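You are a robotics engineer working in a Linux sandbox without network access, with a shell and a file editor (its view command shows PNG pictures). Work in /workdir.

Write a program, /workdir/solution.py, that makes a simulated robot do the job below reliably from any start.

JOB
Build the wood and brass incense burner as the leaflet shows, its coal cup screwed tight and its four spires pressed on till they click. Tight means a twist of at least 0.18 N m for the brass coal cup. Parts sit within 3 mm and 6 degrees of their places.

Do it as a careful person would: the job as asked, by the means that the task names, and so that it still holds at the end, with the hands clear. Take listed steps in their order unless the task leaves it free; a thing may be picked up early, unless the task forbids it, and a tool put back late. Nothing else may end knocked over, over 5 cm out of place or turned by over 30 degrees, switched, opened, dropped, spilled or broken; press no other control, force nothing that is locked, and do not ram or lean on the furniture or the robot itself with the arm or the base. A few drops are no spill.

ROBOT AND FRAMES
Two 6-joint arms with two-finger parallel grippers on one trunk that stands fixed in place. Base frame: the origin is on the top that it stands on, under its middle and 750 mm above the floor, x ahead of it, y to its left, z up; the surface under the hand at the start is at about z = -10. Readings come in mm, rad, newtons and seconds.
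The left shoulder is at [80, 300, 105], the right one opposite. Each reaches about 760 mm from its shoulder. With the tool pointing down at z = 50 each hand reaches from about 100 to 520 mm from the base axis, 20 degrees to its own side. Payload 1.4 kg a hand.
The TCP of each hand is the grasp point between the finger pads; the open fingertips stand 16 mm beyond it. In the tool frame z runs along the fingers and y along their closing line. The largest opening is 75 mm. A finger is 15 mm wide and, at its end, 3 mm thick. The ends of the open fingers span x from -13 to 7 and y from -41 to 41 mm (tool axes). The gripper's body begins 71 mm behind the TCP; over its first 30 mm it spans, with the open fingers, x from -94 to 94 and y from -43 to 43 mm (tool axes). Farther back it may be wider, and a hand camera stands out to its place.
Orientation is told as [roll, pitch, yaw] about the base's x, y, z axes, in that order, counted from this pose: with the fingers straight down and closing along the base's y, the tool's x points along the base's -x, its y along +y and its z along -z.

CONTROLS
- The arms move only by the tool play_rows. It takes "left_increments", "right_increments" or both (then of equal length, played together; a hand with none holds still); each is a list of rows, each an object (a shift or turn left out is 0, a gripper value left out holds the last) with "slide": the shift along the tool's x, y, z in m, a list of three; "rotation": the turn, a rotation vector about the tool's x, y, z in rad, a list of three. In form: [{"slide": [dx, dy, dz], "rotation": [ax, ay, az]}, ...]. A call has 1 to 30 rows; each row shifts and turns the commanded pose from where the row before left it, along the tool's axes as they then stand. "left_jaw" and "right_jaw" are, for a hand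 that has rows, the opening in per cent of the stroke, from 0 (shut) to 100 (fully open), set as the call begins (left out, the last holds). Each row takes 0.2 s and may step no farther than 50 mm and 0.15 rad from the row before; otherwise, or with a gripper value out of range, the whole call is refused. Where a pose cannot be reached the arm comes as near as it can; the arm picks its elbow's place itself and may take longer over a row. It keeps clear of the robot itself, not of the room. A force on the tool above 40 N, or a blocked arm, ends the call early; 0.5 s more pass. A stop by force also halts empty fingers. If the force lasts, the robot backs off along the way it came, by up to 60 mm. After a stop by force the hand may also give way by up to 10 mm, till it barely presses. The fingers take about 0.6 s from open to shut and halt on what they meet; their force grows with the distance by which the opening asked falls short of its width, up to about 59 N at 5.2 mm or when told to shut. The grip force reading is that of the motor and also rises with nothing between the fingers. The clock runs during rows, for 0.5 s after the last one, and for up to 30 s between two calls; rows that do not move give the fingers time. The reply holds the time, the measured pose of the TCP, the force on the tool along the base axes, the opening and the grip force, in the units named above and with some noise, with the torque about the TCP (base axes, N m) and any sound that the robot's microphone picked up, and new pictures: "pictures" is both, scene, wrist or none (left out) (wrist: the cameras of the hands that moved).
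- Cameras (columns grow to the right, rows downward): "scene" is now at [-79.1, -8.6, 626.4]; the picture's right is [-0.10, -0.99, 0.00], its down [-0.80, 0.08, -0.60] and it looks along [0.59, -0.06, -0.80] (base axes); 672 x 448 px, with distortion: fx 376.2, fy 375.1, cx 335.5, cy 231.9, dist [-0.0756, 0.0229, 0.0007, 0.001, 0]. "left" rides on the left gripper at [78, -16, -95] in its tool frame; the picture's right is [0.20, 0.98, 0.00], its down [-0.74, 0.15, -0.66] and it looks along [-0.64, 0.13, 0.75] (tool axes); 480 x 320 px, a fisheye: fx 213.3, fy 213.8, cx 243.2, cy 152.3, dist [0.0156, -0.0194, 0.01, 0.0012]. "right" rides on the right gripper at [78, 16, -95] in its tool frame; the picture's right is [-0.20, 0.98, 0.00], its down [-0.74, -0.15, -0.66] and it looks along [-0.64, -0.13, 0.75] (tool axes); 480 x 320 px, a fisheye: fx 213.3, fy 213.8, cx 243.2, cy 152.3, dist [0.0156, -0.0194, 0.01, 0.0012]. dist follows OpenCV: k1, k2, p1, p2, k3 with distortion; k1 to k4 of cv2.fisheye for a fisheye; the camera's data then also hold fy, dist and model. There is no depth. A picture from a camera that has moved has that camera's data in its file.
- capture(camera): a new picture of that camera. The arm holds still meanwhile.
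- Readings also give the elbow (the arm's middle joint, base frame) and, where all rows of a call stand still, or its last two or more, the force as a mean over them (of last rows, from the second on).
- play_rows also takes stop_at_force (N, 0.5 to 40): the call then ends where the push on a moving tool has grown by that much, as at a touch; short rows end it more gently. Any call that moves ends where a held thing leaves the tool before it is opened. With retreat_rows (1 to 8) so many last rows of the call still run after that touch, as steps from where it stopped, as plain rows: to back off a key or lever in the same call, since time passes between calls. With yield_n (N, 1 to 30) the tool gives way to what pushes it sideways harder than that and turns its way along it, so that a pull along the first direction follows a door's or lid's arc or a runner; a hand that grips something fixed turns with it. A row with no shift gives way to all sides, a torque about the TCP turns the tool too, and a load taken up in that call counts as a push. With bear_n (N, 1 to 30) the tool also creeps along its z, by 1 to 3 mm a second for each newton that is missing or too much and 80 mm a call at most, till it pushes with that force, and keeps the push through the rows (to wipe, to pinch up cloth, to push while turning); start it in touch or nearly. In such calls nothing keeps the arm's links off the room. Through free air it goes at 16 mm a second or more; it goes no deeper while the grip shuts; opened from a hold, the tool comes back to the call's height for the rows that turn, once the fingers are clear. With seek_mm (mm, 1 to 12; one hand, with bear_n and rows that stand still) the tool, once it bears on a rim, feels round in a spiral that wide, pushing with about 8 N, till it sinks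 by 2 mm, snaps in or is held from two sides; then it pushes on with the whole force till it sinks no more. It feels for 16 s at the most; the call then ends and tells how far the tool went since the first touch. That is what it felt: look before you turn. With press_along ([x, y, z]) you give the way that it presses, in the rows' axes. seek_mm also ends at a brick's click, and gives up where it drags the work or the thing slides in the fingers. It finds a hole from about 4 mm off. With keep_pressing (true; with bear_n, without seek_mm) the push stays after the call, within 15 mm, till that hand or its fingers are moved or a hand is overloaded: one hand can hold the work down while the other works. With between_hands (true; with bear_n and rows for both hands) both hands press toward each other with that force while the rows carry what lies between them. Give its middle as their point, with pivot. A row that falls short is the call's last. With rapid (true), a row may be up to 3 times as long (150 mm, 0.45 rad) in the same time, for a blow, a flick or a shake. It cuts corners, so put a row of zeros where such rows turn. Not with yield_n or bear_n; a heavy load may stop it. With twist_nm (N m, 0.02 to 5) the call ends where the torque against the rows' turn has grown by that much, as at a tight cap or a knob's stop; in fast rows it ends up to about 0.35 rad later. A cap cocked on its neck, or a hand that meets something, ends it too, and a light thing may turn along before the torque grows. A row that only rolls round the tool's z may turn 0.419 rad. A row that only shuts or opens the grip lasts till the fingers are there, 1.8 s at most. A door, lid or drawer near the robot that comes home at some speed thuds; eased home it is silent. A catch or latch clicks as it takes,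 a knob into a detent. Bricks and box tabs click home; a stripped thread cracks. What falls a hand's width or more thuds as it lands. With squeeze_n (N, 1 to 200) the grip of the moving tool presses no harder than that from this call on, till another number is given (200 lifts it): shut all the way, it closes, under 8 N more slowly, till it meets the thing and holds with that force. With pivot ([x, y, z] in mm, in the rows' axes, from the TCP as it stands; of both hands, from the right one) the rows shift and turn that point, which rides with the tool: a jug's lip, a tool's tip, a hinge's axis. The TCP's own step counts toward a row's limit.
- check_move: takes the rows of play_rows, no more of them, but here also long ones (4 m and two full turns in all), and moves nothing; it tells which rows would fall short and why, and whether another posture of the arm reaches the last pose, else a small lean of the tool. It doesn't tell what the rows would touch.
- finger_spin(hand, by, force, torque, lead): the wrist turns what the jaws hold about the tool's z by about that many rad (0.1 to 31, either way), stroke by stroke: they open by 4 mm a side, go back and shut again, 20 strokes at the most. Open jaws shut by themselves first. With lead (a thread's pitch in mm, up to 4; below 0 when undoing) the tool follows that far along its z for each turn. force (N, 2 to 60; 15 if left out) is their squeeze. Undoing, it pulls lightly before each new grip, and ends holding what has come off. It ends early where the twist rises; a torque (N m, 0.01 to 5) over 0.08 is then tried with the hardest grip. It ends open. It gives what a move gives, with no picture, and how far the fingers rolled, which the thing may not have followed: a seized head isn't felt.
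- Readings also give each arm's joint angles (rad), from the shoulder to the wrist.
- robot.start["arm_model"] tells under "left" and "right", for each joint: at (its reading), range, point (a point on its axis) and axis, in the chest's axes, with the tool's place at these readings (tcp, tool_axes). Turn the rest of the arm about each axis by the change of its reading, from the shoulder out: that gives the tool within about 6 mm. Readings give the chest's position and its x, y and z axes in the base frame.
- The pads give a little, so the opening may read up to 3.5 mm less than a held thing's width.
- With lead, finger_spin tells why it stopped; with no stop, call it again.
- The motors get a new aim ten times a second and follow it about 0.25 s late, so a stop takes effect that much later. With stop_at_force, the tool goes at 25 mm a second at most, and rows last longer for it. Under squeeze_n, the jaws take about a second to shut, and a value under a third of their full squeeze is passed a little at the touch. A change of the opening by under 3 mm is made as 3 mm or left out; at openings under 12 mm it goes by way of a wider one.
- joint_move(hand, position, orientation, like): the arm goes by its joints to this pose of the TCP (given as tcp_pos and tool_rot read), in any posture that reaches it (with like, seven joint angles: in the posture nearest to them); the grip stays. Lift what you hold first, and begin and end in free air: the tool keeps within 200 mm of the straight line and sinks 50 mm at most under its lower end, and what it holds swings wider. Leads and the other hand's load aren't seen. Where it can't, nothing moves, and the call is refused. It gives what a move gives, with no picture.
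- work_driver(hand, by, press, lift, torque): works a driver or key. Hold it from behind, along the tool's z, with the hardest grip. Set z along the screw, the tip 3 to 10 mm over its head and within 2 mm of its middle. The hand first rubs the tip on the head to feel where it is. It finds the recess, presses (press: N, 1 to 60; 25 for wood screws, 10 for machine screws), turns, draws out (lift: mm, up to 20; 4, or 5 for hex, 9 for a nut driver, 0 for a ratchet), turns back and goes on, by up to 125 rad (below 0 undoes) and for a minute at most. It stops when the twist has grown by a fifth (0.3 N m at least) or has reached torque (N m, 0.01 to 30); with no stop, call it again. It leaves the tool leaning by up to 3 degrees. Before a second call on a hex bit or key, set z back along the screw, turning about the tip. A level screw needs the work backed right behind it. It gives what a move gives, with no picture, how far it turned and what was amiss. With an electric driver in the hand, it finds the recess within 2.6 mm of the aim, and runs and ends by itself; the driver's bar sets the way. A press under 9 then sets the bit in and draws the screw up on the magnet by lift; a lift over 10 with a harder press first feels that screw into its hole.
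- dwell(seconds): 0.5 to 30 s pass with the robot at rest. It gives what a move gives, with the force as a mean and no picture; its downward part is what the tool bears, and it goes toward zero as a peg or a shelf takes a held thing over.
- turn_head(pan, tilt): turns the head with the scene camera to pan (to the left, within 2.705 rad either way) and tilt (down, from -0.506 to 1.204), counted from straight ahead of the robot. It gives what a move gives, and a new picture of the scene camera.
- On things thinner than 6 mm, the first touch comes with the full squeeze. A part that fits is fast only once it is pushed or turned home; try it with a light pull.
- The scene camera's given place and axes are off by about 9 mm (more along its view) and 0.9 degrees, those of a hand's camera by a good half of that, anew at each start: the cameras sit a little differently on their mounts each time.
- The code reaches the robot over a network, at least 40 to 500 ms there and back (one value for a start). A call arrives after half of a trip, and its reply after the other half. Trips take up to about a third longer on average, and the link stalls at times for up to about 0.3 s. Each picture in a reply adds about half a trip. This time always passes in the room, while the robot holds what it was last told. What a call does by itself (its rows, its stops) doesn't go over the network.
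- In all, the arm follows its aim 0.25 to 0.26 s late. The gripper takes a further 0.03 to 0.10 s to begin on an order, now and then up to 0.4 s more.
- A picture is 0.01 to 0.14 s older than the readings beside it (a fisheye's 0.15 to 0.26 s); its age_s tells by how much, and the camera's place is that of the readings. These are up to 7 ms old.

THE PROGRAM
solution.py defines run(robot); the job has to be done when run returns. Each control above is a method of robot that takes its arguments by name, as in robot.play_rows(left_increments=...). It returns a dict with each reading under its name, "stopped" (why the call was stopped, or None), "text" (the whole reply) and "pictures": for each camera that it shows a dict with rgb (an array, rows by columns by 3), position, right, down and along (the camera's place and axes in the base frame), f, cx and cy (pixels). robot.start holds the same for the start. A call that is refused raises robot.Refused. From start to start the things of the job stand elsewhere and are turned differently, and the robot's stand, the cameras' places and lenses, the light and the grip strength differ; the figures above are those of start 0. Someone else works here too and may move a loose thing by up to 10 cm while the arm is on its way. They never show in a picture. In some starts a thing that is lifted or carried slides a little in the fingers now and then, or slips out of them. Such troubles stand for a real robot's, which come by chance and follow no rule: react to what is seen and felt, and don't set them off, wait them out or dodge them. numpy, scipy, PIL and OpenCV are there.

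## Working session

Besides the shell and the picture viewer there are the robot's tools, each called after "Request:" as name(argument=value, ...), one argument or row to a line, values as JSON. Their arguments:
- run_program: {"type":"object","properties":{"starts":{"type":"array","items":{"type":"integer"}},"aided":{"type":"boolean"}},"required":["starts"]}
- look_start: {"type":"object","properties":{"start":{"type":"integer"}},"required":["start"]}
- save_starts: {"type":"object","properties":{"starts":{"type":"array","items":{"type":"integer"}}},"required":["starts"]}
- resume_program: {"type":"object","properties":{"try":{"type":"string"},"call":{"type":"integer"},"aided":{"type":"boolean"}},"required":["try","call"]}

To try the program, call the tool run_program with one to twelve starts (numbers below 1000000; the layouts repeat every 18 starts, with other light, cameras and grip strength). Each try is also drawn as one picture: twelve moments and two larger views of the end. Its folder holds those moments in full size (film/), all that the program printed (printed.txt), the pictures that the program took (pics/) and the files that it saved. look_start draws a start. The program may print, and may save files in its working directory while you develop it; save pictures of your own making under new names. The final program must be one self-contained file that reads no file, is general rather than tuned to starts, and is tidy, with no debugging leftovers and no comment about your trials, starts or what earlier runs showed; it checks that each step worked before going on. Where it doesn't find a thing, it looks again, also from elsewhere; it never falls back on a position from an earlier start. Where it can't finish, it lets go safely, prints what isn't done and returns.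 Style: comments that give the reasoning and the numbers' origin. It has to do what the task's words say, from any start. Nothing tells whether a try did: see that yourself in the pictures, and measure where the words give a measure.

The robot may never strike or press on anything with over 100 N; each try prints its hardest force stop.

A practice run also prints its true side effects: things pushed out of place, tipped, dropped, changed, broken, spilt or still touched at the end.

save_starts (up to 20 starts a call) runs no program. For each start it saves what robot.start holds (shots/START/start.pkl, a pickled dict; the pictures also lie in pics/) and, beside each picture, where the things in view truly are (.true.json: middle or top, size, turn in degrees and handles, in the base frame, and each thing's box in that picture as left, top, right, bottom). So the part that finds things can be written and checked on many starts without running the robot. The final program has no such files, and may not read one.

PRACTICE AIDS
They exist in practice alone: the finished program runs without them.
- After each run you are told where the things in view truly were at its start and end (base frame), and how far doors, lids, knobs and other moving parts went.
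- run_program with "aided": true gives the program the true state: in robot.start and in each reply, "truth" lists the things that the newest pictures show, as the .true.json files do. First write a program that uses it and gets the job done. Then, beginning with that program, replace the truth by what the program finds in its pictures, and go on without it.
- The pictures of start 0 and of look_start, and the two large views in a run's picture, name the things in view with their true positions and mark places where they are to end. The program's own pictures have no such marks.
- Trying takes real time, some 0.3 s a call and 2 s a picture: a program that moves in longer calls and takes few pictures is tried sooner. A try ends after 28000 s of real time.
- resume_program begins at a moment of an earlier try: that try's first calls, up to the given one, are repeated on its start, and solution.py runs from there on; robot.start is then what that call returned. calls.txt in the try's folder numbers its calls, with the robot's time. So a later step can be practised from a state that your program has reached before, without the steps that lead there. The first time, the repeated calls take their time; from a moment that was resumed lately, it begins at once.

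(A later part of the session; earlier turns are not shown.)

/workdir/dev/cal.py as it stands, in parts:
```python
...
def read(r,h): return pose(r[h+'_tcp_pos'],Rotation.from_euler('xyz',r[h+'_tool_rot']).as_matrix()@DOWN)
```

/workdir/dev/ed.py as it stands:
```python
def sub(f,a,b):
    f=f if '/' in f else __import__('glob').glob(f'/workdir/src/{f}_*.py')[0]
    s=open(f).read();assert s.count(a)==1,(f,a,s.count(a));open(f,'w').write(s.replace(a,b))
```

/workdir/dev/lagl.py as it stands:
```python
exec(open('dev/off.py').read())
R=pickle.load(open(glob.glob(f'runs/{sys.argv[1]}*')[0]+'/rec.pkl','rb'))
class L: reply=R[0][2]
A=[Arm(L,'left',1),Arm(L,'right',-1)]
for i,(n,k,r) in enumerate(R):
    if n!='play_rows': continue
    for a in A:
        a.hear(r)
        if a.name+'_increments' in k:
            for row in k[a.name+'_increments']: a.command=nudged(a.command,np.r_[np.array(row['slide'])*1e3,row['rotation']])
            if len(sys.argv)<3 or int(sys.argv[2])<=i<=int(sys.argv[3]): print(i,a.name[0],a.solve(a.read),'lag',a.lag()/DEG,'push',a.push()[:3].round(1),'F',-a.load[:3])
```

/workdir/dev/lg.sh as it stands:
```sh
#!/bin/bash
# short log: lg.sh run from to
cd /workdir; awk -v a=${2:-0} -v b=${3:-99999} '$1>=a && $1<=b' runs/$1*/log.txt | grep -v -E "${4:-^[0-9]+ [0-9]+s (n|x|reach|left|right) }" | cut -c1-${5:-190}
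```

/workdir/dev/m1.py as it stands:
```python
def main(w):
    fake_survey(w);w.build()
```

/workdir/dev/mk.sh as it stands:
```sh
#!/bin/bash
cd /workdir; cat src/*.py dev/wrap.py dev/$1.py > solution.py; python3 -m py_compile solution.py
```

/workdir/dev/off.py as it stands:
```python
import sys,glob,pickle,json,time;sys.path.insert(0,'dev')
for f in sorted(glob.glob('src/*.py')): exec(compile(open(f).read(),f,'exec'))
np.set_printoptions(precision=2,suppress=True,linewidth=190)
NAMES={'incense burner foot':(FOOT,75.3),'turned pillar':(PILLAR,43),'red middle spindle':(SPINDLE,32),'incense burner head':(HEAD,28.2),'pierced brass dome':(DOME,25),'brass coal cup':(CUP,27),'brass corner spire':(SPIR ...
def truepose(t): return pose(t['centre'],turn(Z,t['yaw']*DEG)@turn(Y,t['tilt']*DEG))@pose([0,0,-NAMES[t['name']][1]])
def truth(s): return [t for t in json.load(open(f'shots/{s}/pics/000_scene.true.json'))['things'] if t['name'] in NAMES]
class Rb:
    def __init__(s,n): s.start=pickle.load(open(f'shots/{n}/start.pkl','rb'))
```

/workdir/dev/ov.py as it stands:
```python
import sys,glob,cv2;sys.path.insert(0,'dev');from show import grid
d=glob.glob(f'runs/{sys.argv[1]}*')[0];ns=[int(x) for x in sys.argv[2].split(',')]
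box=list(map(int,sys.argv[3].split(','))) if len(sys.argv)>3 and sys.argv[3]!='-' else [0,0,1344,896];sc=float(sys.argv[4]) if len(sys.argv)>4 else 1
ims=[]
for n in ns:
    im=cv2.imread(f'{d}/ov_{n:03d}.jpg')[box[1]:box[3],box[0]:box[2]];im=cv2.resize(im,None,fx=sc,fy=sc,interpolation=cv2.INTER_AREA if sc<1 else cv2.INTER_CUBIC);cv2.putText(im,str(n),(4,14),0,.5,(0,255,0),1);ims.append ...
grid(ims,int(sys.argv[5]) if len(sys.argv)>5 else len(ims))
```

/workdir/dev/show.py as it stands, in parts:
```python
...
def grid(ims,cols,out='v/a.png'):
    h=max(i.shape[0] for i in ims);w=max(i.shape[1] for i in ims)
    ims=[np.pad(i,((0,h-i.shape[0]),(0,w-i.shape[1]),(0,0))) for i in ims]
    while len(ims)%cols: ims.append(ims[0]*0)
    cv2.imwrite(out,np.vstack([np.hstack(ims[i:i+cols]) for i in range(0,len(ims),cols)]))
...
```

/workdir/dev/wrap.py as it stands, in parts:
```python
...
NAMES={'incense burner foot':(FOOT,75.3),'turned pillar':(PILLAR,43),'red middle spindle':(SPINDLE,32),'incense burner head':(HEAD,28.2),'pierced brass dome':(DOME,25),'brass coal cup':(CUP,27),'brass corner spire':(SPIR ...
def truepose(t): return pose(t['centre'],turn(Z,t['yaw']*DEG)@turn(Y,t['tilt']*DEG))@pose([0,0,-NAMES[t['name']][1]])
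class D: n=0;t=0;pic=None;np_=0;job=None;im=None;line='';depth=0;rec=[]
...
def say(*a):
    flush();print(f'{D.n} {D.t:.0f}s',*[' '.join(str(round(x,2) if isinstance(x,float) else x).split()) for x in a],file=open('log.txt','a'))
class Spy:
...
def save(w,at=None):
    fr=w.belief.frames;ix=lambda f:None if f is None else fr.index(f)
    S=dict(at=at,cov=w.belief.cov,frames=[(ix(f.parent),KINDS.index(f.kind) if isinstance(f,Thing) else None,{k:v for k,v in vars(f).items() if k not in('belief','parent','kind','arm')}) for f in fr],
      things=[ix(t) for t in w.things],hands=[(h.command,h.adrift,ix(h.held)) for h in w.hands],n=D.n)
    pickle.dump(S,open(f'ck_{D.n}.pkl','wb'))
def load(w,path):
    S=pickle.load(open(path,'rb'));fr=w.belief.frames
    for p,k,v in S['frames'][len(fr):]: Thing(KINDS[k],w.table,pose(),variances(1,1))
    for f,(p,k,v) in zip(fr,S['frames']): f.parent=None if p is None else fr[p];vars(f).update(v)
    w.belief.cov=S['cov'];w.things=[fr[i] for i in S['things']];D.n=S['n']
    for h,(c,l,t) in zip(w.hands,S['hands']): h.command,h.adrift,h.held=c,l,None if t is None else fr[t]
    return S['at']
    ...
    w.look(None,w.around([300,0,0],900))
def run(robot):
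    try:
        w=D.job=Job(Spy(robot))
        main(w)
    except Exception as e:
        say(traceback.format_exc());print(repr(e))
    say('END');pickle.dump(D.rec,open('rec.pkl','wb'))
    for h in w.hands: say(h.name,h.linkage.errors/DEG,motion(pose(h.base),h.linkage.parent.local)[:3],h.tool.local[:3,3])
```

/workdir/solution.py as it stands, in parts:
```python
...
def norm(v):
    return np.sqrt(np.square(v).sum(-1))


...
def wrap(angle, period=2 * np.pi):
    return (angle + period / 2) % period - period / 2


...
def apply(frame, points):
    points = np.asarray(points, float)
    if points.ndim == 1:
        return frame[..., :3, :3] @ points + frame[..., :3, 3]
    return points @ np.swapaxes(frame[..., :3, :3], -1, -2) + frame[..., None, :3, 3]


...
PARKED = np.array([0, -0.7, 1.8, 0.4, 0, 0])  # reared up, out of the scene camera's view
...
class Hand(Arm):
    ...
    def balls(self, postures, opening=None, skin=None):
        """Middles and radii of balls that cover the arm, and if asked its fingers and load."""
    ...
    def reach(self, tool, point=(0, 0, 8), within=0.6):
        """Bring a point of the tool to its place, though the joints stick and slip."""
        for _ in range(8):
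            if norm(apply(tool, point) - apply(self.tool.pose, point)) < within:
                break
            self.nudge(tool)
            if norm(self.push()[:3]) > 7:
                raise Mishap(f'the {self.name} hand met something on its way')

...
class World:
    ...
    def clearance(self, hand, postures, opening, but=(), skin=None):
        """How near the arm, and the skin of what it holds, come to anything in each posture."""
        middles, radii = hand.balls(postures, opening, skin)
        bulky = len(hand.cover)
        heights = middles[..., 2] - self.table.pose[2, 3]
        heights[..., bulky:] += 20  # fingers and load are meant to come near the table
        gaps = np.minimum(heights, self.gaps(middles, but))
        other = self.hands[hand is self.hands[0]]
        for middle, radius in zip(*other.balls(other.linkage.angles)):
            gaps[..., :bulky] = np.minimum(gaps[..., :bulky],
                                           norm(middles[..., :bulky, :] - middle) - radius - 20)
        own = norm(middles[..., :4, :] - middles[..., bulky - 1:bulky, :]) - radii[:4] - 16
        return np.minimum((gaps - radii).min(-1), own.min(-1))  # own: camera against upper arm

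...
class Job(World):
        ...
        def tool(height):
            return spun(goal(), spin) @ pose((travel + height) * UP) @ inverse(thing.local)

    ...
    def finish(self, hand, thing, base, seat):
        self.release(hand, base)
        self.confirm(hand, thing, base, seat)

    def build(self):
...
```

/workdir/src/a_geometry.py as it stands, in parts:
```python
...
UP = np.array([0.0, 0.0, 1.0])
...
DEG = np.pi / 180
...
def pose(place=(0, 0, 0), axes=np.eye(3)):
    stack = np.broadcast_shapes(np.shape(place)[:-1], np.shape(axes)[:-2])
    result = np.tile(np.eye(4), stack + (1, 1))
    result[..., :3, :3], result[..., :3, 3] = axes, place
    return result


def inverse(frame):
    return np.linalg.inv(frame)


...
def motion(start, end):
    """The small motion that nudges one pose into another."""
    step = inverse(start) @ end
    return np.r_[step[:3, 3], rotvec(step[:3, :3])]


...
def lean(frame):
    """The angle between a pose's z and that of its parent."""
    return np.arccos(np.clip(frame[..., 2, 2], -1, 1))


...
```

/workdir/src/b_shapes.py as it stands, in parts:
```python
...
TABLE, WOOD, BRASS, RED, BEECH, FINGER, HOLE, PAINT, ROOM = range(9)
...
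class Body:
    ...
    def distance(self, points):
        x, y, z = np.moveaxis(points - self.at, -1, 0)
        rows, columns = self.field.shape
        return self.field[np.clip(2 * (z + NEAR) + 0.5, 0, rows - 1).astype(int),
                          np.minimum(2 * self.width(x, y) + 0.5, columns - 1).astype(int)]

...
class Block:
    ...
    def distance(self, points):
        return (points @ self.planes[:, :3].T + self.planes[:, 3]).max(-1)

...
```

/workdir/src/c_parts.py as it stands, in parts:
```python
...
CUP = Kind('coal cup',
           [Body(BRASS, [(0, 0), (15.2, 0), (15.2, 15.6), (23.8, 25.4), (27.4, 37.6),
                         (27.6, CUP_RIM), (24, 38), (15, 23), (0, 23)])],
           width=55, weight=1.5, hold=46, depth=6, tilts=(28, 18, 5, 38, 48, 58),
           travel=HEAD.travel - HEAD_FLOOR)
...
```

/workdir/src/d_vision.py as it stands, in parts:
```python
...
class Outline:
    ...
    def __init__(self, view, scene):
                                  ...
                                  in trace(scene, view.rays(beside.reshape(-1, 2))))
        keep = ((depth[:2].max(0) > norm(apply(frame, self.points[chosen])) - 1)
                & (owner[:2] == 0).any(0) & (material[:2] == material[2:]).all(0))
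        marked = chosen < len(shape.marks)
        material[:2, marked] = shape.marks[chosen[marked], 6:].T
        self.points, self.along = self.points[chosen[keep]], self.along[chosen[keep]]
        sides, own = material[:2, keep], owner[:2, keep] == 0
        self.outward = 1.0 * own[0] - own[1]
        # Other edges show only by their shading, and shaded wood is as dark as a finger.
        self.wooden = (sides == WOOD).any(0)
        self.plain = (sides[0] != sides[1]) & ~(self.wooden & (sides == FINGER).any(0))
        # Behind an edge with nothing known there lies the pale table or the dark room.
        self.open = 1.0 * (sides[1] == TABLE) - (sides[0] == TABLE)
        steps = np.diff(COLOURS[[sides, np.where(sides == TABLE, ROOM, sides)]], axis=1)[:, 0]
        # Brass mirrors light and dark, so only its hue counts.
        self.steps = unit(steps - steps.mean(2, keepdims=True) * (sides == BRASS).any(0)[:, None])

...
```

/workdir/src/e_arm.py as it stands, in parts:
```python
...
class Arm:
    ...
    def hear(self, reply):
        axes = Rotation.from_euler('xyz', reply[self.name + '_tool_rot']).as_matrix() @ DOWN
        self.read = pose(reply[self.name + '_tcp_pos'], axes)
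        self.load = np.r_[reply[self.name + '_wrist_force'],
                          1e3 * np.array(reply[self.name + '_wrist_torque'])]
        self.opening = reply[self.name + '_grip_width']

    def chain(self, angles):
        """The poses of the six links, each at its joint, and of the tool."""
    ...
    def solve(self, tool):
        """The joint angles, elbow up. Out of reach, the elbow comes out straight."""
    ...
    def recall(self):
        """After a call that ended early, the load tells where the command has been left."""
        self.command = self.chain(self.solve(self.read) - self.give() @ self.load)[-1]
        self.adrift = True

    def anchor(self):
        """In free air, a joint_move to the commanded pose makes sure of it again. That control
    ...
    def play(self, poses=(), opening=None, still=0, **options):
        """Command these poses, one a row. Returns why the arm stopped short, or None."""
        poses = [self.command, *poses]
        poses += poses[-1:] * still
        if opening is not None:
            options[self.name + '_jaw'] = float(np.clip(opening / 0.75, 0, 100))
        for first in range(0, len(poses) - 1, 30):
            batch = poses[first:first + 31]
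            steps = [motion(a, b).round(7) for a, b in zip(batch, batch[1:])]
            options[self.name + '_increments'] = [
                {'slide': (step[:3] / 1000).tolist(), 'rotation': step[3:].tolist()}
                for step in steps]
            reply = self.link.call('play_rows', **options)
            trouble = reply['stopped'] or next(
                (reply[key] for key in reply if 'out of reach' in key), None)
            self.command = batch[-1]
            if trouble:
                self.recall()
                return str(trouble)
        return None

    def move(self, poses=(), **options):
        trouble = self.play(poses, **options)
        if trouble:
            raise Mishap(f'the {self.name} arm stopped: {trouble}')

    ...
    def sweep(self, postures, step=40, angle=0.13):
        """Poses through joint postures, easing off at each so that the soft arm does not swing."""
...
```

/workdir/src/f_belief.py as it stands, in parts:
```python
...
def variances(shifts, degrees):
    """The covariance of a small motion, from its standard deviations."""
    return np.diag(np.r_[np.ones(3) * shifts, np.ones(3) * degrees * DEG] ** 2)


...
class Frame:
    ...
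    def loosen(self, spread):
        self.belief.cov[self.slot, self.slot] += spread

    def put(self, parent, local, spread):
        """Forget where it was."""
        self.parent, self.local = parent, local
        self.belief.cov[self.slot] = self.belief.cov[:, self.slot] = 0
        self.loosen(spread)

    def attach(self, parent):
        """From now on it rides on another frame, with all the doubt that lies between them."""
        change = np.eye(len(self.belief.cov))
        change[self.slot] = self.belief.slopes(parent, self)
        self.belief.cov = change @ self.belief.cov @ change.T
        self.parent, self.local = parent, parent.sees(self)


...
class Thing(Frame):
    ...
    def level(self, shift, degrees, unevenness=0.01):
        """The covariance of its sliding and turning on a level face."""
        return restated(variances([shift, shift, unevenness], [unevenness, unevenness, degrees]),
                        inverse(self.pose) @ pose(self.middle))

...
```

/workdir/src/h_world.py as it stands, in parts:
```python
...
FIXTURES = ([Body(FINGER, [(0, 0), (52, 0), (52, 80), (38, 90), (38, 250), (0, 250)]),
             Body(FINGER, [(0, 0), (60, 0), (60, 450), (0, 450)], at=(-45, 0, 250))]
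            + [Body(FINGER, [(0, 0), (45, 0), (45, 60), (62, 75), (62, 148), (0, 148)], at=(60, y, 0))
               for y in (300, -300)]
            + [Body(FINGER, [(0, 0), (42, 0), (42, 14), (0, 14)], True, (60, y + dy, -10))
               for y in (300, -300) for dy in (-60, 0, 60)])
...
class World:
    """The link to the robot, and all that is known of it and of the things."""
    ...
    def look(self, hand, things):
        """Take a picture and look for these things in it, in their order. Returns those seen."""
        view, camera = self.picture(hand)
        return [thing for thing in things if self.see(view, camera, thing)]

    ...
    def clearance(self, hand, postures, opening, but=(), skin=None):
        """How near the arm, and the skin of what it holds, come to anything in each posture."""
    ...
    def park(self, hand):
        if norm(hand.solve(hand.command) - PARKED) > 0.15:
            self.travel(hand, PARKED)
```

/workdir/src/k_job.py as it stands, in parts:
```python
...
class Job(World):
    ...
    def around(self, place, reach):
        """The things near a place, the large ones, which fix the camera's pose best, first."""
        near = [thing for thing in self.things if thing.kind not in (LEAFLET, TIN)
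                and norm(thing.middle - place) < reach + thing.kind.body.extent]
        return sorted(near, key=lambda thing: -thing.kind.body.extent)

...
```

```bash
cd /workdir && python3 - <<'E'
exec(open('dev/ed.py').read())
sub('h',"other.balls(other.linkage.angles)):","other.balls(PARKED)):")
sub('g',"            if norm(apply(tool, point) - apply(self.tool.pose, point)) < within:","            if norm((apply(tool, point) - apply(self.tool.pose, point)) * [1, 1, 0.6]) < within:")
E
cat > dev/m3.py <<'E'
def main(w):
    at=load(w,'/workdir/runs/CK')
    if at: w.finish(w.hands[at[1]],w.things[at[2]],w.things[at[3]],at[4])
    w.build()
E
cat > dev/rs.sh <<'E'
#!/bin/bash
# rs.sh run call [main]: build solution.py for resuming
cd /workdir; d=$(basename runs/$1*); cat src/*.py dev/wrap.py dev/${3:-m3}.py | sed "s#runs/CK#runs/$d/ck_$2.pkl#" > solution.py; python3 -m py_compile solution.py; ls runs/$d/ck_$2.pkl
E
chmod +x dev/rs.sh; dev/rs.sh 013 213; tail -2 runs/013*/calls.txt; python3 dev/ov.py 013 24,38,41 300,220,680,640
```

```text
runs/013_start4/ck_213.pkl
212 280.7 s play_rows
213 280.8 s capture
```

Request:
resume_program(
  try="013_start4",
  call=213,
  aided=true,
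)

```text
start 4: the program crashed; ended at 281 s after 0 calls; force stops 0; side effects: none; picture: runs/014_start4/film.png
truly, at the start (base frame, mm): incense burner foot middle [284.0, -118.0, 68.0], turned 11.0 degrees; turned pillar middle [373.0, 164.0, 44.0], turned -90.0 degrees; turned pillar middle [373.0, 112.0, 44.0], turned -90.0 degrees; turned pillar middle [321.0, 164.0, 44.0], turned -90.0 degrees; turned pillar middle [321.0, 112.0, 44.0], turned -90.0 degrees; red middle spindle middle [359.0, 292.0, 24.0], turned -28.0 degrees; incense burner head middle [249.0, -399.0, 20.0], turned -147.0 degrees; pierced brass dome middle [513.0, -202.0, 17.0], turned 109.0 degrees; brass coal cup middle [522.0, -103.0, 19.0], turned 49.0 degrees; brass corner spire middle [335.0, -11.0, 0.0], turned -158.0 degrees; brass corner spire middle [323.0, 239.0, 0.0], turned 90.0 degrees; brass corner spire middle [158.0, 38.0, 0.0], turned 113.0 degrees; brass corner spire middle [310.0, 316.0, 0.0], turned 32.0 degrees; pillar holder middle [347.0, 138.0, 2.0], turned -90.0 degrees; leaflet middle [597.0, 206.0, 125.0], turned -107.0 degrees; tin of brass polish middle [647.0, -496.0, 6.0], turned -84.0 degrees
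truly, at the end (base frame, mm): incense burner foot middle [284.0, -118.0, 68.0], turned 11.0 degrees; turned pillar middle [320.0, -142.0, 78.0], turned -97.0 degrees; turned pillar middle [307.0, -83.0, 78.0], turned 176.0 degrees; turned pillar middle [261.0, -153.0, 78.0], turned -154.0 degrees; turned pillar middle [249.0, -94.0, 78.0], turned -94.0 degrees; red middle spindle middle [284.0, -118.0, 78.0], turned -88.0 degrees; incense burner head middle [249.0, -399.0, 20.0], turned -147.0 degrees; pierced brass dome middle [513.0, -202.0, 17.0], turned 109.0 degrees; brass coal cup middle [522.0, -103.0, 19.0], turned 49.0 degrees; brass corner spire middle [335.0, -11.0, 0.0], turned -158.0 degrees; brass corner spire middle [323.0, 239.0, 0.0], turned 90.0 degrees; brass corner spire middle [158.0, 38.0, 0.0], turned 113.0 degrees; brass corner spire middle [310.0, 316.0, 0.0], turned 32.0 degrees; pillar holder middle [346.0, 138.0, 2.0], turned -89.0 degrees
KeyError('right')
Traceback (most recent call last):
  File "solution.py", line 1595, in run
    for h in w.hands: say(h.name,h.linkage.errors/DEG,motion(pose(h.base),h.linkage.parent.local)[:3],h.tool.local[:3,3])
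             ^
UnboundLocalError: cannot access local variable 'w' where it is not associated with a value
```

```bash
cd /workdir && ls runs | tail -2; dev/lg.sh 014 0 999 xxx
```

```text
013_start4
014_start4
0 0s Traceback (most recent call last): File "solution.py", line 1590, in run w=D.job=Job(Spy(robot)) ~~~^^^^^^^^^^^^ File "solution.py", line 1091, in __init__ self.hands = [Hand(self, self
0 0s END
```

View /workdir/v/a.png

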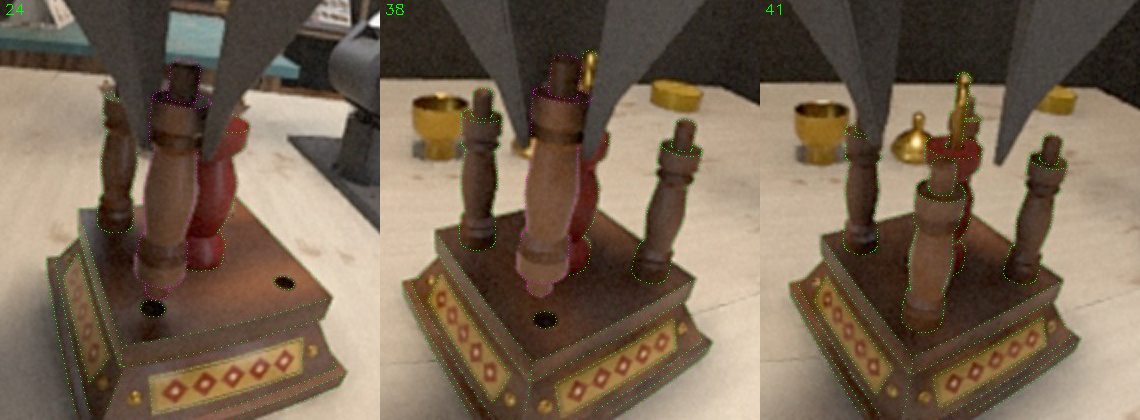

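```bash
cd /workdir && python3 - <<'E'
exec(open('dev/ed.py').read())
sub('d',"~(self.wooden & (sides == FINGER).any(0))","~(self.wooden & np.isin(sides, (FINGER, RED)).any(0))")
sub('d',"and shaded wood is as dark as a finger.","which also decides if wood is the darker side.")
sub('dev/wrap.py',"""def run(robot):
    try:
""","""def run(robot):
    try:
        if len(robot.start.get('pictures',{}))<3: robot.start['pictures']=pickle.load(open('/workdir/shots/0/start.pkl','rb'))['pictures'];World.see_fingers=lambda *a:0
""")
E
dev/rs.sh 013 213
```

```text
runs/013_start4/ck_213.pkl
```

Request:
resume_program(
  try="013_start4",
  call=213,
  aided=true,
)

```text
start 4: the program ran to its end; ended at 298 s after 7 calls; force stops 0; side effects: none; picture: runs/015_start4/film.png
truly, at the start (base frame, mm): incense burner foot middle [284.0, -118.0, 68.0], turned 11.0 degrees; turned pillar middle [373.0, 164.0, 44.0], turned -90.0 degrees; turned pillar middle [373.0, 112.0, 44.0], turned -90.0 degrees; turned pillar middle [321.0, 164.0, 44.0], turned -90.0 degrees; turned pillar middle [321.0, 112.0, 44.0], turned -90.0 degrees; red middle spindle middle [359.0, 292.0, 24.0], turned -28.0 degrees; incense burner head middle [249.0, -399.0, 20.0], turned -147.0 degrees; pierced brass dome middle [513.0, -202.0, 17.0], turned 109.0 degrees; brass coal cup middle [522.0, -103.0, 19.0], turned 49.0 degrees; brass corner spire middle [335.0, -11.0, 0.0], turned -158.0 degrees; brass corner spire middle [323.0, 239.0, 0.0], turned 90.0 degrees; brass corner spire middle [158.0, 38.0, 0.0], turned 113.0 degrees; brass corner spire middle [310.0, 316.0, 0.0], turned 32.0 degrees; pillar holder middle [347.0, 138.0, 2.0], turned -90.0 degrees;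 leaflet middle [597.0, 206.0, 125.0], turned -107.0 degrees; tin of brass polish middle [647.0, -496.0, 6.0], turned -84.0 degrees
truly, at the end (base frame, mm): incense burner foot middle [284.0, -118.0, 68.0], turned 11.0 degrees; turned pillar middle [320.0, -142.0, 78.0], turned -97.0 degrees; turned pillar middle [307.0, -83.0, 78.0], turned 176.0 degrees; turned pillar middle [261.0, -153.0, 78.0], turned -154.0 degrees; turned pillar middle [249.0, -94.0, 78.0], turned -94.0 degrees; red middle spindle middle [284.0, -118.0, 78.0], turned -88.0 degrees; incense burner head middle [249.0, -399.0, 20.0], turned -147.0 degrees; pierced brass dome middle [513.0, -202.0, 17.0], turned 109.0 degrees; brass coal cup middle [522.0, -103.0, 19.0], turned 49.0 degrees; brass corner spire middle [335.0, -11.0, 0.0], turned -158.0 degrees; brass corner spire middle [323.0, 239.0, 0.0], turned 90.0 degrees; brass corner spire middle [158.0, 38.0, 0.0], turned 113.0 degrees; brass corner spire middle [310.0, 316.0, 0.0], turned 32.0 degrees
Mishap("the right arm stopped: row 1 (row 1: the arm would meet the robot's body; short by 8.0 mm and 0.017 rad)")
```

```bash
cd /workdir && dev/lg.sh 015 0 999 xxx; tail -1 runs/015*/calls.txt
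```

```text
213 0s MOUNT head
213 0s plan head right 0.91 None 0.04
216 295s !! {'right hand out of reach, approached as far as the arm can': "row 27 (row 27: the arm would meet the robot's body; short by 3.0 mm and 0.0 rad)"}
218 296s   pic1 r: head+77(6.7,2.1)
219 298s !! {'right hand out of reach, approached as far as the arm can': "row 1 (row 1: the arm would meet the robot's body; short by 8.0 mm and 0.017 rad)"}
219 298s MISHAP the right arm stopped: row 1 (row 1: the arm would meet the robot's body; short by 8.0 mm and 0.017 rad)
219 298s Traceback (most recent call last): File "solution.py", line 1592, in run main(w) ~~~~^^^ File "solution.py", line 1600, in main w.build() ~~~~~~~^^ File "solution.py", line 1492, in
219 298s END
219 298s left [[-0.1 -0.2 0.4 -1.8 -0. -2.1] [ 0. -0.5 -0.1 -0.2 -0.2 0. ] [ 0. -0. -0. 0. 0. 0. ]] [-3.9 -0.6 0.2] [ 1. 0.4 -0.9]
219 298s right [[-0.5 0.1 0. 0.6 0.7 -1. ] [ 0. -0. -0. -0. -0. -0. ] [-0. 0. 0. 0. 0. -0. ]] [-0.1 -0.3 0.3] [ 0.1 -0.1 -0. ]
219 298.3 s play_rows
```

```bash
cd /workdir && python3 dev/lagl.py 015; ls runs/015*/film; python3 - <<'E'
import cv2,sys,glob;sys.path.insert(0,'dev');from show import grid
f=sorted(glob.glob('runs/015_start4/film/*'))
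ims=[cv2.imread(x) for x in f[-2:]];print([i.shape for i in ims])
grid([cv2.resize(i,None,fx=600/i.shape[1],fy=600/i.shape[1]) for i in ims+[cv2.imread('runs/015_start4/ov_001.jpg')]],3)
E
```

```text
00_281s.png
01_281s.png
02_281s.png
03_296s.png
04_296s.png
05_296s.png
06_296s.png
07_296s.png
08_296s.png
09_298s.png
10_298s.png
11_298s.png
[(400, 640, 3), (400, 640, 3)]Traceback (most recent call last):
  File "/workdir/dev/lagl.py", line 11, in <module>
    if len(sys.argv)<3 or int(sys.argv[2])<=i<=int(sys.argv[3]): print(i,a.name[0],a.solve(a.read),'lag',a.lag()/DEG,'push',a.push()[:3].round(1),'F',-a.load[:3])
                                                                                                                            ^^^^^^
AttributeError: 'Arm' object has no attribute 'push'
```

View /workdir/v/a.png

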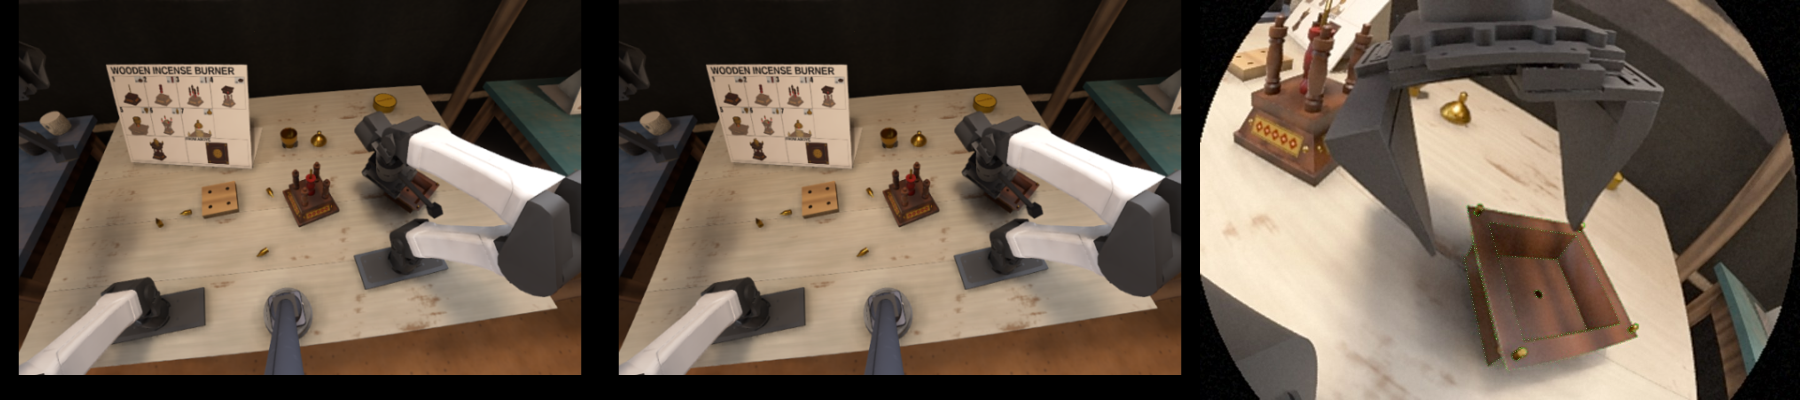

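```bash
cd /workdir && sed -i "s/,'push',a.push()\[:3\].round(1)//" dev/lagl.py && python3 dev/lagl.py 015; cat > dev/m2.py <<'E'
def main(w):
    for h in w.hands: w.park(h)
    rng=np.random.default_rng(0);out=[]
    for h in w.hands:
        h.move(h.sweep([np.array([0,0,1.5,1.0,0,0])]));h.anchor()
        n=0
        while n<250:
            q=rng.uniform([-1.9,-1,1.2,-.6,-.8,-1.8],[1.9,.8,3.0,1.45,.8,1.8]);T=h.chain(q)[-1]
            if not(5<T[2,3]<260 and lean(T)>105*DEG and abs(h.solve(T)-q).max()<.01): continue
            c=w.clearance(h,q,40)
            if not -5<c<45: continue
            m,r=h.balls(q,40)
            if (m[:,2]+5-r)[:len(h.cover)].min()<c+1 or T[2,3]+5<c+10 and rng.random()<.7: continue
            s=motion(h.command,T);n+=1
            r=w.robot.r.check_move(**{h.name+'_increments':[{'slide':(s[:3]/1e3).tolist(),'rotation':s[3:].tolist()}]})
            out.append((h.name,q,r['text']))
        w.park(h)
    pickle.dump(out,open('cm.pkl','wb'));print(list(r))
E
dev/mk.sh m2
```

```text
1 l [-0.01 -0.69  1.8   0.4   0.01  0.  ] lag [-0.69  0.6  -0.09 -0.1   0.49 -0.5 ] F [-0.4  2.5 -1.8]
2 l [-0.01 -0.69  1.8   0.4   0.01  0.  ] lag [-0.69  0.6  -0.09 -0.1   0.49 -0.48] F [-0.5  0.4 -1.3]
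3 r [ 0.29 -0.55  2.43  1.07 -0.46  0.33] lag [-0.57 -0.47  0.99 -0.39  0.1   0.93] F [-0.7 -2.  -0.9]
4 r [ 0.29 -0.56  2.44  1.04 -0.44  0.35] lag [-0.36 -0.29  1.04 -0.53  0.42  0.58] F [-0.1 -1.2 -0.3]
6 r [ 0.29 -0.56  2.44  1.04 -0.44  0.34] lag [-2.08  1.74  7.43 -8.82 -1.    4.03] F [-0.5  0.8 -0.3]
```

Request:
run_program(
  starts=[4],
  aided=true,
)

```text
start 4: the program ran to its end; ended at 87 s after 508 calls; force stops 0; side effects: none; picture: runs/016_start4/film.png
truly, at the start (base frame, mm): incense burner foot middle [284.0, -118.0, 68.0], turned 11.0 degrees; turned pillar middle [373.0, 164.0, 44.0], turned -90.0 degrees; turned pillar middle [373.0, 112.0, 44.0], turned -90.0 degrees; turned pillar middle [321.0, 164.0, 44.0], turned -90.0 degrees; turned pillar middle [321.0, 112.0, 44.0], turned -90.0 degrees; red middle spindle middle [359.0, 292.0, 24.0], turned -28.0 degrees; incense burner head middle [249.0, -399.0, 20.0], turned -147.0 degrees; pierced brass dome middle [513.0, -202.0, 17.0], turned 109.0 degrees; brass coal cup middle [522.0, -103.0, 19.0], turned 49.0 degrees; brass corner spire middle [335.0, -11.0, 0.0], turned -158.0 degrees; brass corner spire middle [323.0, 239.0, 0.0], turned 90.0 degrees; brass corner spire middle [158.0, 38.0, 0.0], turned 113.0 degrees; brass corner spire middle [310.0, 316.0, 0.0], turned 32.0 degrees; pillar holder middle [347.0, 138.0, 2.0], turned -90.0 degrees; leaflet middle [597.0, 206.0, 125.0], turned -107.0 degrees; tin of brass polish middle [647.0, -496.0, 6.0], turned -84.0 degrees
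truly, at the end (base frame, mm): incense burner foot middle [284.0, -118.0, 68.0], turned 11.0 degrees; turned pillar middle [373.0, 164.0, 44.0], turned -90.0 degrees; turned pillar middle [373.0, 112.0, 44.0], turned -90.0 degrees; turned pillar middle [321.0, 164.0, 44.0], turned -90.0 degrees; turned pillar middle [321.0, 112.0, 44.0], turned -90.0 degrees; red middle spindle middle [359.0, 292.0, 24.0], turned -28.0 degrees; incense burner head middle [249.0, -399.0, 20.0], turned -147.0 degrees; pierced brass dome middle [513.0, -202.0, 17.0], turned 109.0 degrees; brass coal cup middle [522.0, -103.0, 19.0], turned 49.0 degrees; brass corner spire middle [335.0, -11.0, 0.0], turned -158.0 degrees; brass corner spire middle [323.0, 239.0, 0.0], turned 90.0 degrees; brass corner spire middle [158.0, 38.0, 0.0], turned 113.0 degrees; brass corner spire middle [310.0, 316.0, 0.0], turned 32.0 degrees
['stopped', 'text', 'every row is in reach', 'truth', 'pictures']
```

```bash
cd /workdir && python3 - <<'E'
import pickle,glob,re,collections
o=pickle.load(open(glob.glob('runs/016*')[0]+'/cm.pkl','rb'))
print(collections.Counter(re.sub(r'-?[\d.]+','#',t) for _,_,t in o).most_common(8))
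E
```

```text
[('every row is in reach', 457), ('left hand would fall short: row # (row #: joint # at its end (# is at the shoulder); short by # mm and # rad; another posture of the arm reaches the last pose)', 11), ("right hand would fall short: row # (row #: the arm would meet the robot's body; short by # mm and # rad; no clear posture reaches the last pose from here; it does with the tool turned by [#, #, #] rad about the base axes)", 8), ('right hand would fall short: row # (row #: joint # at its end (# is at the shoulder); short by # mm and # rad; another posture of the arm reaches the last pose)', 7), ("left hand would fall short: row # (row #: the arm would meet the robot's body; short by # mm and # rad; no clear posture reaches the last pose from here)", 4), ("left hand would fall short: row # (row #: the arm would meet the robot's body; short by # mm and # rad; no clear posture reaches the last pose from here; it does with the tool turned by [#, #, #] rad about the base axes)", 4), ("right hand would fall short: row # (row #: the arm would meet the robot's body; short by # mm and # rad; another posture of the arm reaches the last pose)", 4), ("right hand would fall short: row # (row #: the arm would meet the robot's body; short by # mm and # rad; no clear posture reaches the last pose from here)", 2)]
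```

```bash
cd /workdir && cat > dev/cm.py <<'E'
exec(open('dev/off.py').read());import re
w=World(Rb(4));o=pickle.load(open(glob.glob('runs/016*')[0]+'/cm.pkl','rb'))
o.append(('right',np.array([ 0.29,-0.56,2.44,1.04,-0.44,0.35]),'body short by 0 mm'))
rows=[]
for n,q,t in o:
    if 'at its end' in t and 'body' not in t: continue
    h=w.hands[n=='right'];m,r=h.balls(q,75);b=len(h.cover)
    G=np.array([f.distance(m)-r for f in FIXTURES]);G[:,:9]=99
    own=(norm(m[:4]-m[b-1])-r[:4]-16).min();i,j=np.unravel_index(G.argmin(),G.shape)
    cam=m[b-1]-h.base;loc=apply(inverse(h.chain(q)[1]),m[b-1]);l0=apply(inverse(h.chain(q)[0]),m[b-1])
    rows.append((min(own,G.min()),'body' in t,-1 if own<G.min() else i,j-b))
    if 'body' in t: print(n[0],q,'own',round(own),'fix',round(G.min()),i,j-b,'cam',l0.round(),loc.round(),re.search(r'short by (\S+)',t)[1])
R=np.array(rows,float)
for k in np.unique(R[:,2]): s=R[(R[:,2]==k)&(R[:,1]==0)];print(k,len(s),np.sort(s[:,0])[:25].round())
E
python3 dev/cm.py
```

```text
l [ 0.78 -0.19  2.64  1.11  0.42 -0.92] own 83 fix -12 2 65 cam [ 52. 110.  48.] [ 41. 110.  41.] 100.0
l [-1.35 -0.58  2.75  0.97 -0.28  1.56] own 176 fix 2 2 -10 cam [ 126. -137.   22.] [ 101. -137.  -39.] 153.0
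l [ 1.67  0.16  2.26  1.34 -0.16  0.67] own 80 fix 21 2 26 cam [122. -97.  59.] [ 91. -97.  74.] 43.0
l [-1.53 -0.5   2.73  0.27 -0.36  0.13] own 162 fix 0 0 -15 cam [108. -53. -46.] [ 55. -53. -83.] 228.0
l [-0.41 -0.64  2.9   0.16 -0.6   0.15] own 161 fix 13 4 -1 cam [ 77. -68. -62.] [  8. -68. -84.] 34.0
l [-1.38 -0.65  2.48  1.3  -0.23  1.74] own 182 fix -12 2 58 cam [ 148. -131.   87.] [ 155. -131.   -8.] 89.0
l [-1.62  0.01  2.44  1.43  0.48  1.44] own 127 fix -15 2 36 cam [ 94. -76. -29.] [ 74. -76. -29.] 44.0
l [-1.37 -0.41  2.36  0.9  -0.6   1.51] own 201 fix -18 0 18 cam [ 190. -142.  147.] [ 215. -142.   67.] 4.0
l [-0.38 -0.63  2.74  0.49 -0.16 -0.02] own 138 fix -2 2 -1 cam [ 75. -24. -47.] [ 17. -24. -70.] 40.0
r [-0.11 -0.58  2.69  1.08 -0.02  1.72] own 166 fix -15 3 58 cam [ 112. -123.    4.] [  79. -123.  -47.] 30.0
r [-0.81 -0.55  2.52  1.25 -0.01 -1.24] own 134 fix -15 3 65 cam [ 94. 118.  40.] [ 84. 118.  -4.] 27.0
r [ 1.31 -0.42  2.57  1.02  0.4  -0.36] own 68 fix 2 3 -1 cam [40. 80. 44.] [36. 80. 32.] 148.0
r [ 0.48 -0.77  2.84  0.74  0.57 -0.89] own 117 fix 2 3 -18 cam [ 45. 125.  31.] [ 40. 125.   5.] 26.0
r [ 0.36 -0.7   2.83  0.48  0.57  0.43] own 149 fix -4 3 -1 cam [ 67.   7. -69.] [ -9.   7. -83.] 89.0
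r [-0.78  0.05  2.39  1.35  0.33 -0.28] own 31 fix -4 3 41 cam [73. 68. 83.] [49. 68. 86.] 8.0
r [ 1.89 -0.78  2.56  1.21 -0.22  1.14] own 101 fix -10 3 60 cam [  42. -117.   67.] [  63. -117.   32.] 70.0
r [ 1.7  -0.72  2.51  0.53  0.26  0.02] own 137 fix 6 0 3 cam [117.  30.  20.] [ 86.  30. -49.] 154.0
r [ 1.53  0.42  1.81  0.81 -0.04  1.16] own 227 fix -6 0 58 cam [ 312. -108.   -7.] [ 270. -108.  113.] 15.0
r [ 1.49  0.38  1.75  0.68  0.05 -1.02] own 261 fix 4 0 -1 cam [355. 114.  19.] [304. 114. 141.] 92.0
r [-1.65  0.41  2.08  1.44 -0.09 -0.12] own 22 fix 30 7 0 cam [134.  22.  64.] [ 79.  22. 105.] 65.0
r [ 1.81 -0.66  2.77  0.61 -0.09  0.63] own 130 fix 1 3 -1 cam [ 60. -65. -36.] [ 10. -65. -53.] 95.0
r [-1.48 -0.81  2.79  0.93 -0.49  0.75] own 80 fix -4 3 -4 cam [  4. -96.  16.] [  0. -96.  23.] 197.0
r [ 0.86 -0.41  2.82  0.13  0.79  0.03] own 163 fix 11 9 -1 cam [ 89.  58. -65.] [ 37.  58. -87.] 149.0
r [ 0.29 -0.56  2.44  1.04 -0.44  0.35] own 56 fix -10 3 -1 cam [ 43. -55.  57.] [ 50. -55.  36.] 0
-1.0 5 [ 4.  8. 36. 39. 41.]
0.0 20 [ 4.  4. 10. 13. 16. 20. 21. 22. 23. 26. 29. 30. 34. 38. 40. 41. 42. 44. 47. 52.]
1.0 333 [ 5. 19. 30. 37. 44. 46. 46. 46. 46. 46. 46. 46. 46. 46. 46. 46. 46. 46. 46. 46. 46. 46. 46. 46. 46.]
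2.0 79 [ 1.  2.  8.  9. 11. 13. 14. 15. 15. 16. 17. 19. 30. 38. 43. 44. 44. 44. 46. 46. 46. 46. 46. 46. 46.]
3.0 19 [-1.  2.  7. 11. 14. 23. 25. 26. 28. 29. 29. 32. 36. 42. 42. 43. 45. 45. 47.]
4.0 0 []
6.0 1 [46.]
7.0 1 [25.]
9.0 0 []
```

```bash
cd /workdir && python3 - <<'E'
exec(open('dev/ed.py').read())
sub('dev/wrap.py',"""        if len(robot.start.get('pictures',{}))<3: robot.start['pictures']=pickle.load(open('/workdir/shots/0/start.pkl','rb'))['pictures'];World.see_fingers=lambda *a:0
        w=D.job=Job(Spy(robot))
""","""        now=robot.start
        if now['time_s']>0: robot.start=pickle.load(open('/workdir/shots/4/start.pkl','rb'))
        w=D.job=Job(Spy(robot));w.reply=now
        for h in w.hands: h.hear(now)
""")
E
dev/rs.sh 013 213
```

```text
runs/013_start4/ck_213.pkl
```

Request:
resume_program(
  try="013_start4",
  call=213,
  aided=true,
)

```text
start 4: the program ran to its end; ended at 310 s after 16 calls; force stops 0; side effects: none; picture: runs/017_start4/film.png
truly, at the start (base frame, mm): incense burner foot middle [284.0, -118.0, 68.0], turned 11.0 degrees; turned pillar middle [373.0, 164.0, 44.0], turned -90.0 degrees; turned pillar middle [373.0, 112.0, 44.0], turned -90.0 degrees; turned pillar middle [321.0, 164.0, 44.0], turned -90.0 degrees; turned pillar middle [321.0, 112.0, 44.0], turned -90.0 degrees; red middle spindle middle [359.0, 292.0, 24.0], turned -28.0 degrees; incense burner head middle [249.0, -399.0, 20.0], turned -147.0 degrees; pierced brass dome middle [513.0, -202.0, 17.0], turned 109.0 degrees; brass coal cup middle [522.0, -103.0, 19.0], turned 49.0 degrees; brass corner spire middle [335.0, -11.0, 0.0], turned -158.0 degrees; brass corner spire middle [323.0, 239.0, 0.0], turned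 90.0 degrees; brass corner spire middle [158.0, 38.0, 0.0], turned 113.0 degrees; brass corner spire middle [310.0, 316.0, 0.0], turned 32.0 degrees; pillar holder middle [347.0, 138.0, 2.0], turned -90.0 degrees; leaflet middle [597.0, 206.0, 125.0], turned -107.0 degrees; tin of brass polish middle [647.0, -496.0, 6.0], turned -84.0 degrees
truly, at the end (base frame, mm): incense burner foot middle [284.0, -118.0, 68.0], turned 11.0 degrees; turned pillar middle [320.0, -142.0, 78.0], turned -97.0 degrees; turned pillar middle [307.0, -83.0, 78.0], turned 176.0 degrees; turned pillar middle [261.0, -153.0, 78.0], turned -154.0 degrees; turned pillar middle [249.0, -94.0, 78.0], turned -94.0 degrees; red middle spindle middle [284.0, -118.0, 78.0], turned -88.0 degrees; incense burner head middle [258.0, -402.0, 20.0], turned -135.0 degrees; pierced brass dome middle [513.0, -202.0, 17.0], turned 109.0 degrees; brass coal cup middle [522.0, -103.0, 19.0], turned 49.0 degrees; brass corner spire middle [335.0, -11.0, 0.0], turned -158.0 degrees; brass corner spire middle [323.0, 239.0, 0.0], turned 90.0 degrees; brass corner spire middle [158.0, 38.0, 0.0], turned 113.0 degrees; brass corner spire middle [310.0, 316.0, 0.0], turned 32.0 degrees; tin of brass polish middle [647.0, -496.0, 6.0], turned -84.0 degrees
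Mishap('the right arm stopped: stopped in row 4 (right hand): the held thing left the tool; the commanded pose is now the measured one')
```

```bash
cd /workdir && dev/lg.sh 017 0 999 xxx; tail -1 runs/017*/calls.txt
```

```text
213 0s MOUNT head
213 0s plan head right 0.59 None 0.04
218 296s   pic1 r: head+76(2.9,5.2)
220 299s   pic2 r: head+79(0.5,-0.1)
224 303s reach 3 [ 0.3 -0.3 0. ] push [ 0.4 -0. 0.8]
225 303s   pic3 r: head+77(0.7,-0.5)
225 303s reach 0 [ 0.4 -0.2 0.8] push [ 0.4 -0. 0.8]
226 306s grasp right head tilt 31.88 push [ 0.6 0.4 -0.8] tq [ 2.8 -0.6 3.1] F [-0.6 -1.1 -0.6] w 12.6
228 308s   pic4 r: head+73(0.3,0.1)
229 310s !! {'stopped': 'stopped in row 4 (right hand): the held thing left the tool; the commanded pose is now the measured one', 'stopped in row 4 (right hand)': 'the held thing left the t
229 310s MISHAP the right arm stopped: stopped in row 4 (right hand): the held thing left the tool; the commanded pose is now the measured one
229 310s Traceback (most recent call last): File "solution.py", line 1594, in run main(w) ~~~~^^^ File "solution.py", line 1602, in main w.build() ~~~~~~~^^ File "solution.py", line 1492, in
229 310s END
229 310s left [[-0.1 -0.2 0.4 -1.8 -0. -2.1] [ 0. -0.5 -0.1 -0.2 -0.2 0. ] [ 0. -0. -0. 0. 0. 0. ]] [-4. -0.6 -0. ] [ 1. 0.4 -0.9]
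229 310s right [[-0.4 0.3 -0.5 0.8 1.2 -1.4] [ 0. -0. 0.1 0. -0. -0. ] [-0. 0. 0. -0. 0. -0. ]] [1.1 0.4 0.9] [-0.1 0.2 -0.3]
229 310.1 s play_rows
```

```bash
cd /workdir && python3 dev/ov.py 017 3,4 200,150,800,640; python3 - <<'E'
import pickle,numpy as np
R=pickle.load(open('runs/017_start4/rec.pkl','rb'))
for n,k,r in R[-5:]: print(n,r.get('time_s'),r.get('right_tcp_pos'),r.get('right_grip_width'),r.get('right_grasp_force'))
print([np.round(np.array(x['slide'])*1e3,1).tolist() for x in R[-1][1]['right_increments'][:6]])
print([l for l in R[-1][2]['text'].split('\n') if not l.startswith(('left','chest'))])
E
```

```text
capture None None None None
play_rows 306.4 [287.7, -372.3, 38.0] 12.6 41.1
play_rows 308.4 [292.1, -371.7, 63.1] 12.6 41.6
capture None None None None
play_rows 310.1 [289.8, -370.3, 108.2] 0.0 14.2
[[-5.4, -8.9, -16.9], [-4.4, -10.1, -16.9], [0.2, 0.2, -0.4], [0.6, 0.5, -1.2], [0.9, 0.9, -1.9], [1.3, 1.3, -2.7]]
['time_s: 310.1', 'right_tcp_pos: [289.8, -370.3, 108.2]', 'right_tool_rot: [-0.51, -0.244, -0.827]', 'right_wrist_force: [2.1, 0.4, 0.5]', 'right_wrist_torque: [0.06, 0.02, -0.04]', 'right_grip_width: 0.0', 'right_grasp_force: 14.2', 'right_joint angles: [-0.072, 0.155, 0.0, 1.789, 1.408, 2.094, 0.876]', 'right_elbow: [121.0, -304.1, 366.1]', "right joints allow a turn about the tool's z of: [1.047, -3.142]", 'head pan, tilt: [-0.213, 0.993]', 'stopped in row 4 (right hand): the held thing left the tool; the commanded pose is now the measured one']
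```

View /workdir/v/a.png

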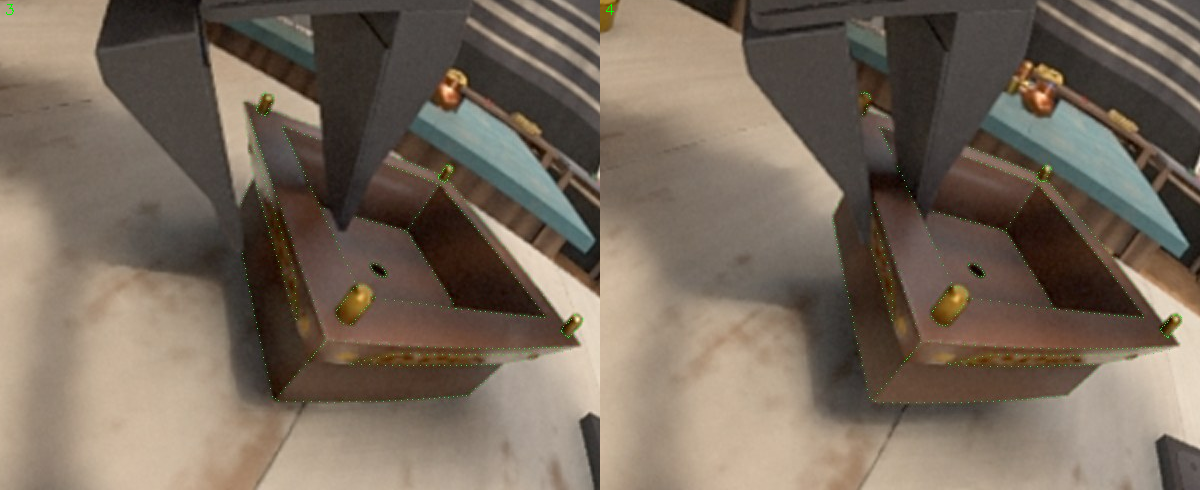

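```bash
cd /workdir && python3 - <<'E'
exec(open('dev/ed.py').read())
sub('e','''            if trouble:
                self.recall()
''','''            if trouble:
                self.recall()
                if 'now the measured one' in trouble:
                    self.command, self.adrift = self.read, False
''')
sub('dev/wrap.py',"def run(robot):",'''def fake_recover(w):
    for h in w.hands:
        t=h.held
        if t and h.opening<t.kind.width-5:
            h.held=None;t.attach(w.table);h.move(opening=75,still=3);w.park(h)
            T=[x for x in w.robot.capture(camera='scene')['truth'] if x['name'] in NAMES and NAMES[x['name']][0] is t.kind]
            x=min(T,key=lambda x:norm(np.array(x['centre'])-t.middle));say('truth',x['centre'],x['tilt'],x['yaw'])
            t.put(w.table,inverse(pose(UP*x['foot_top_z'][0]))@truepose(x),variances(.3,.3));t.loosen(t.level(5,3));t.slack=t.level(10,8);w.look(None,w.around(t.middle,200))
            return True
def tries(w):
    for _ in range(3):
        try: return w.build()
        except Mishap:
            if not fake_recover(w): raise
def run(robot):''')
E
sed -i 's/w.build()/tries(w)/' dev/m1.py dev/m3.py
cat > dev/m4.py <<'E'
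def main(w):
    at=load(w,'/workdir/runs/CK')
    old=Job.finish
    def fin(w,h,t,b,s):
        if t.kind is not CUP: return old(w,h,t,b,s)
        save(w,('finish',w.hands.index(h),w.things.index(t),w.things.index(b),s))
        w.look(h,w.around(t.middle,90))
    Job.finish=fin
    tries(w)
E
dev/rs.sh 013 213 m4
```

```text
runs/013_start4/ck_213.pkl
```

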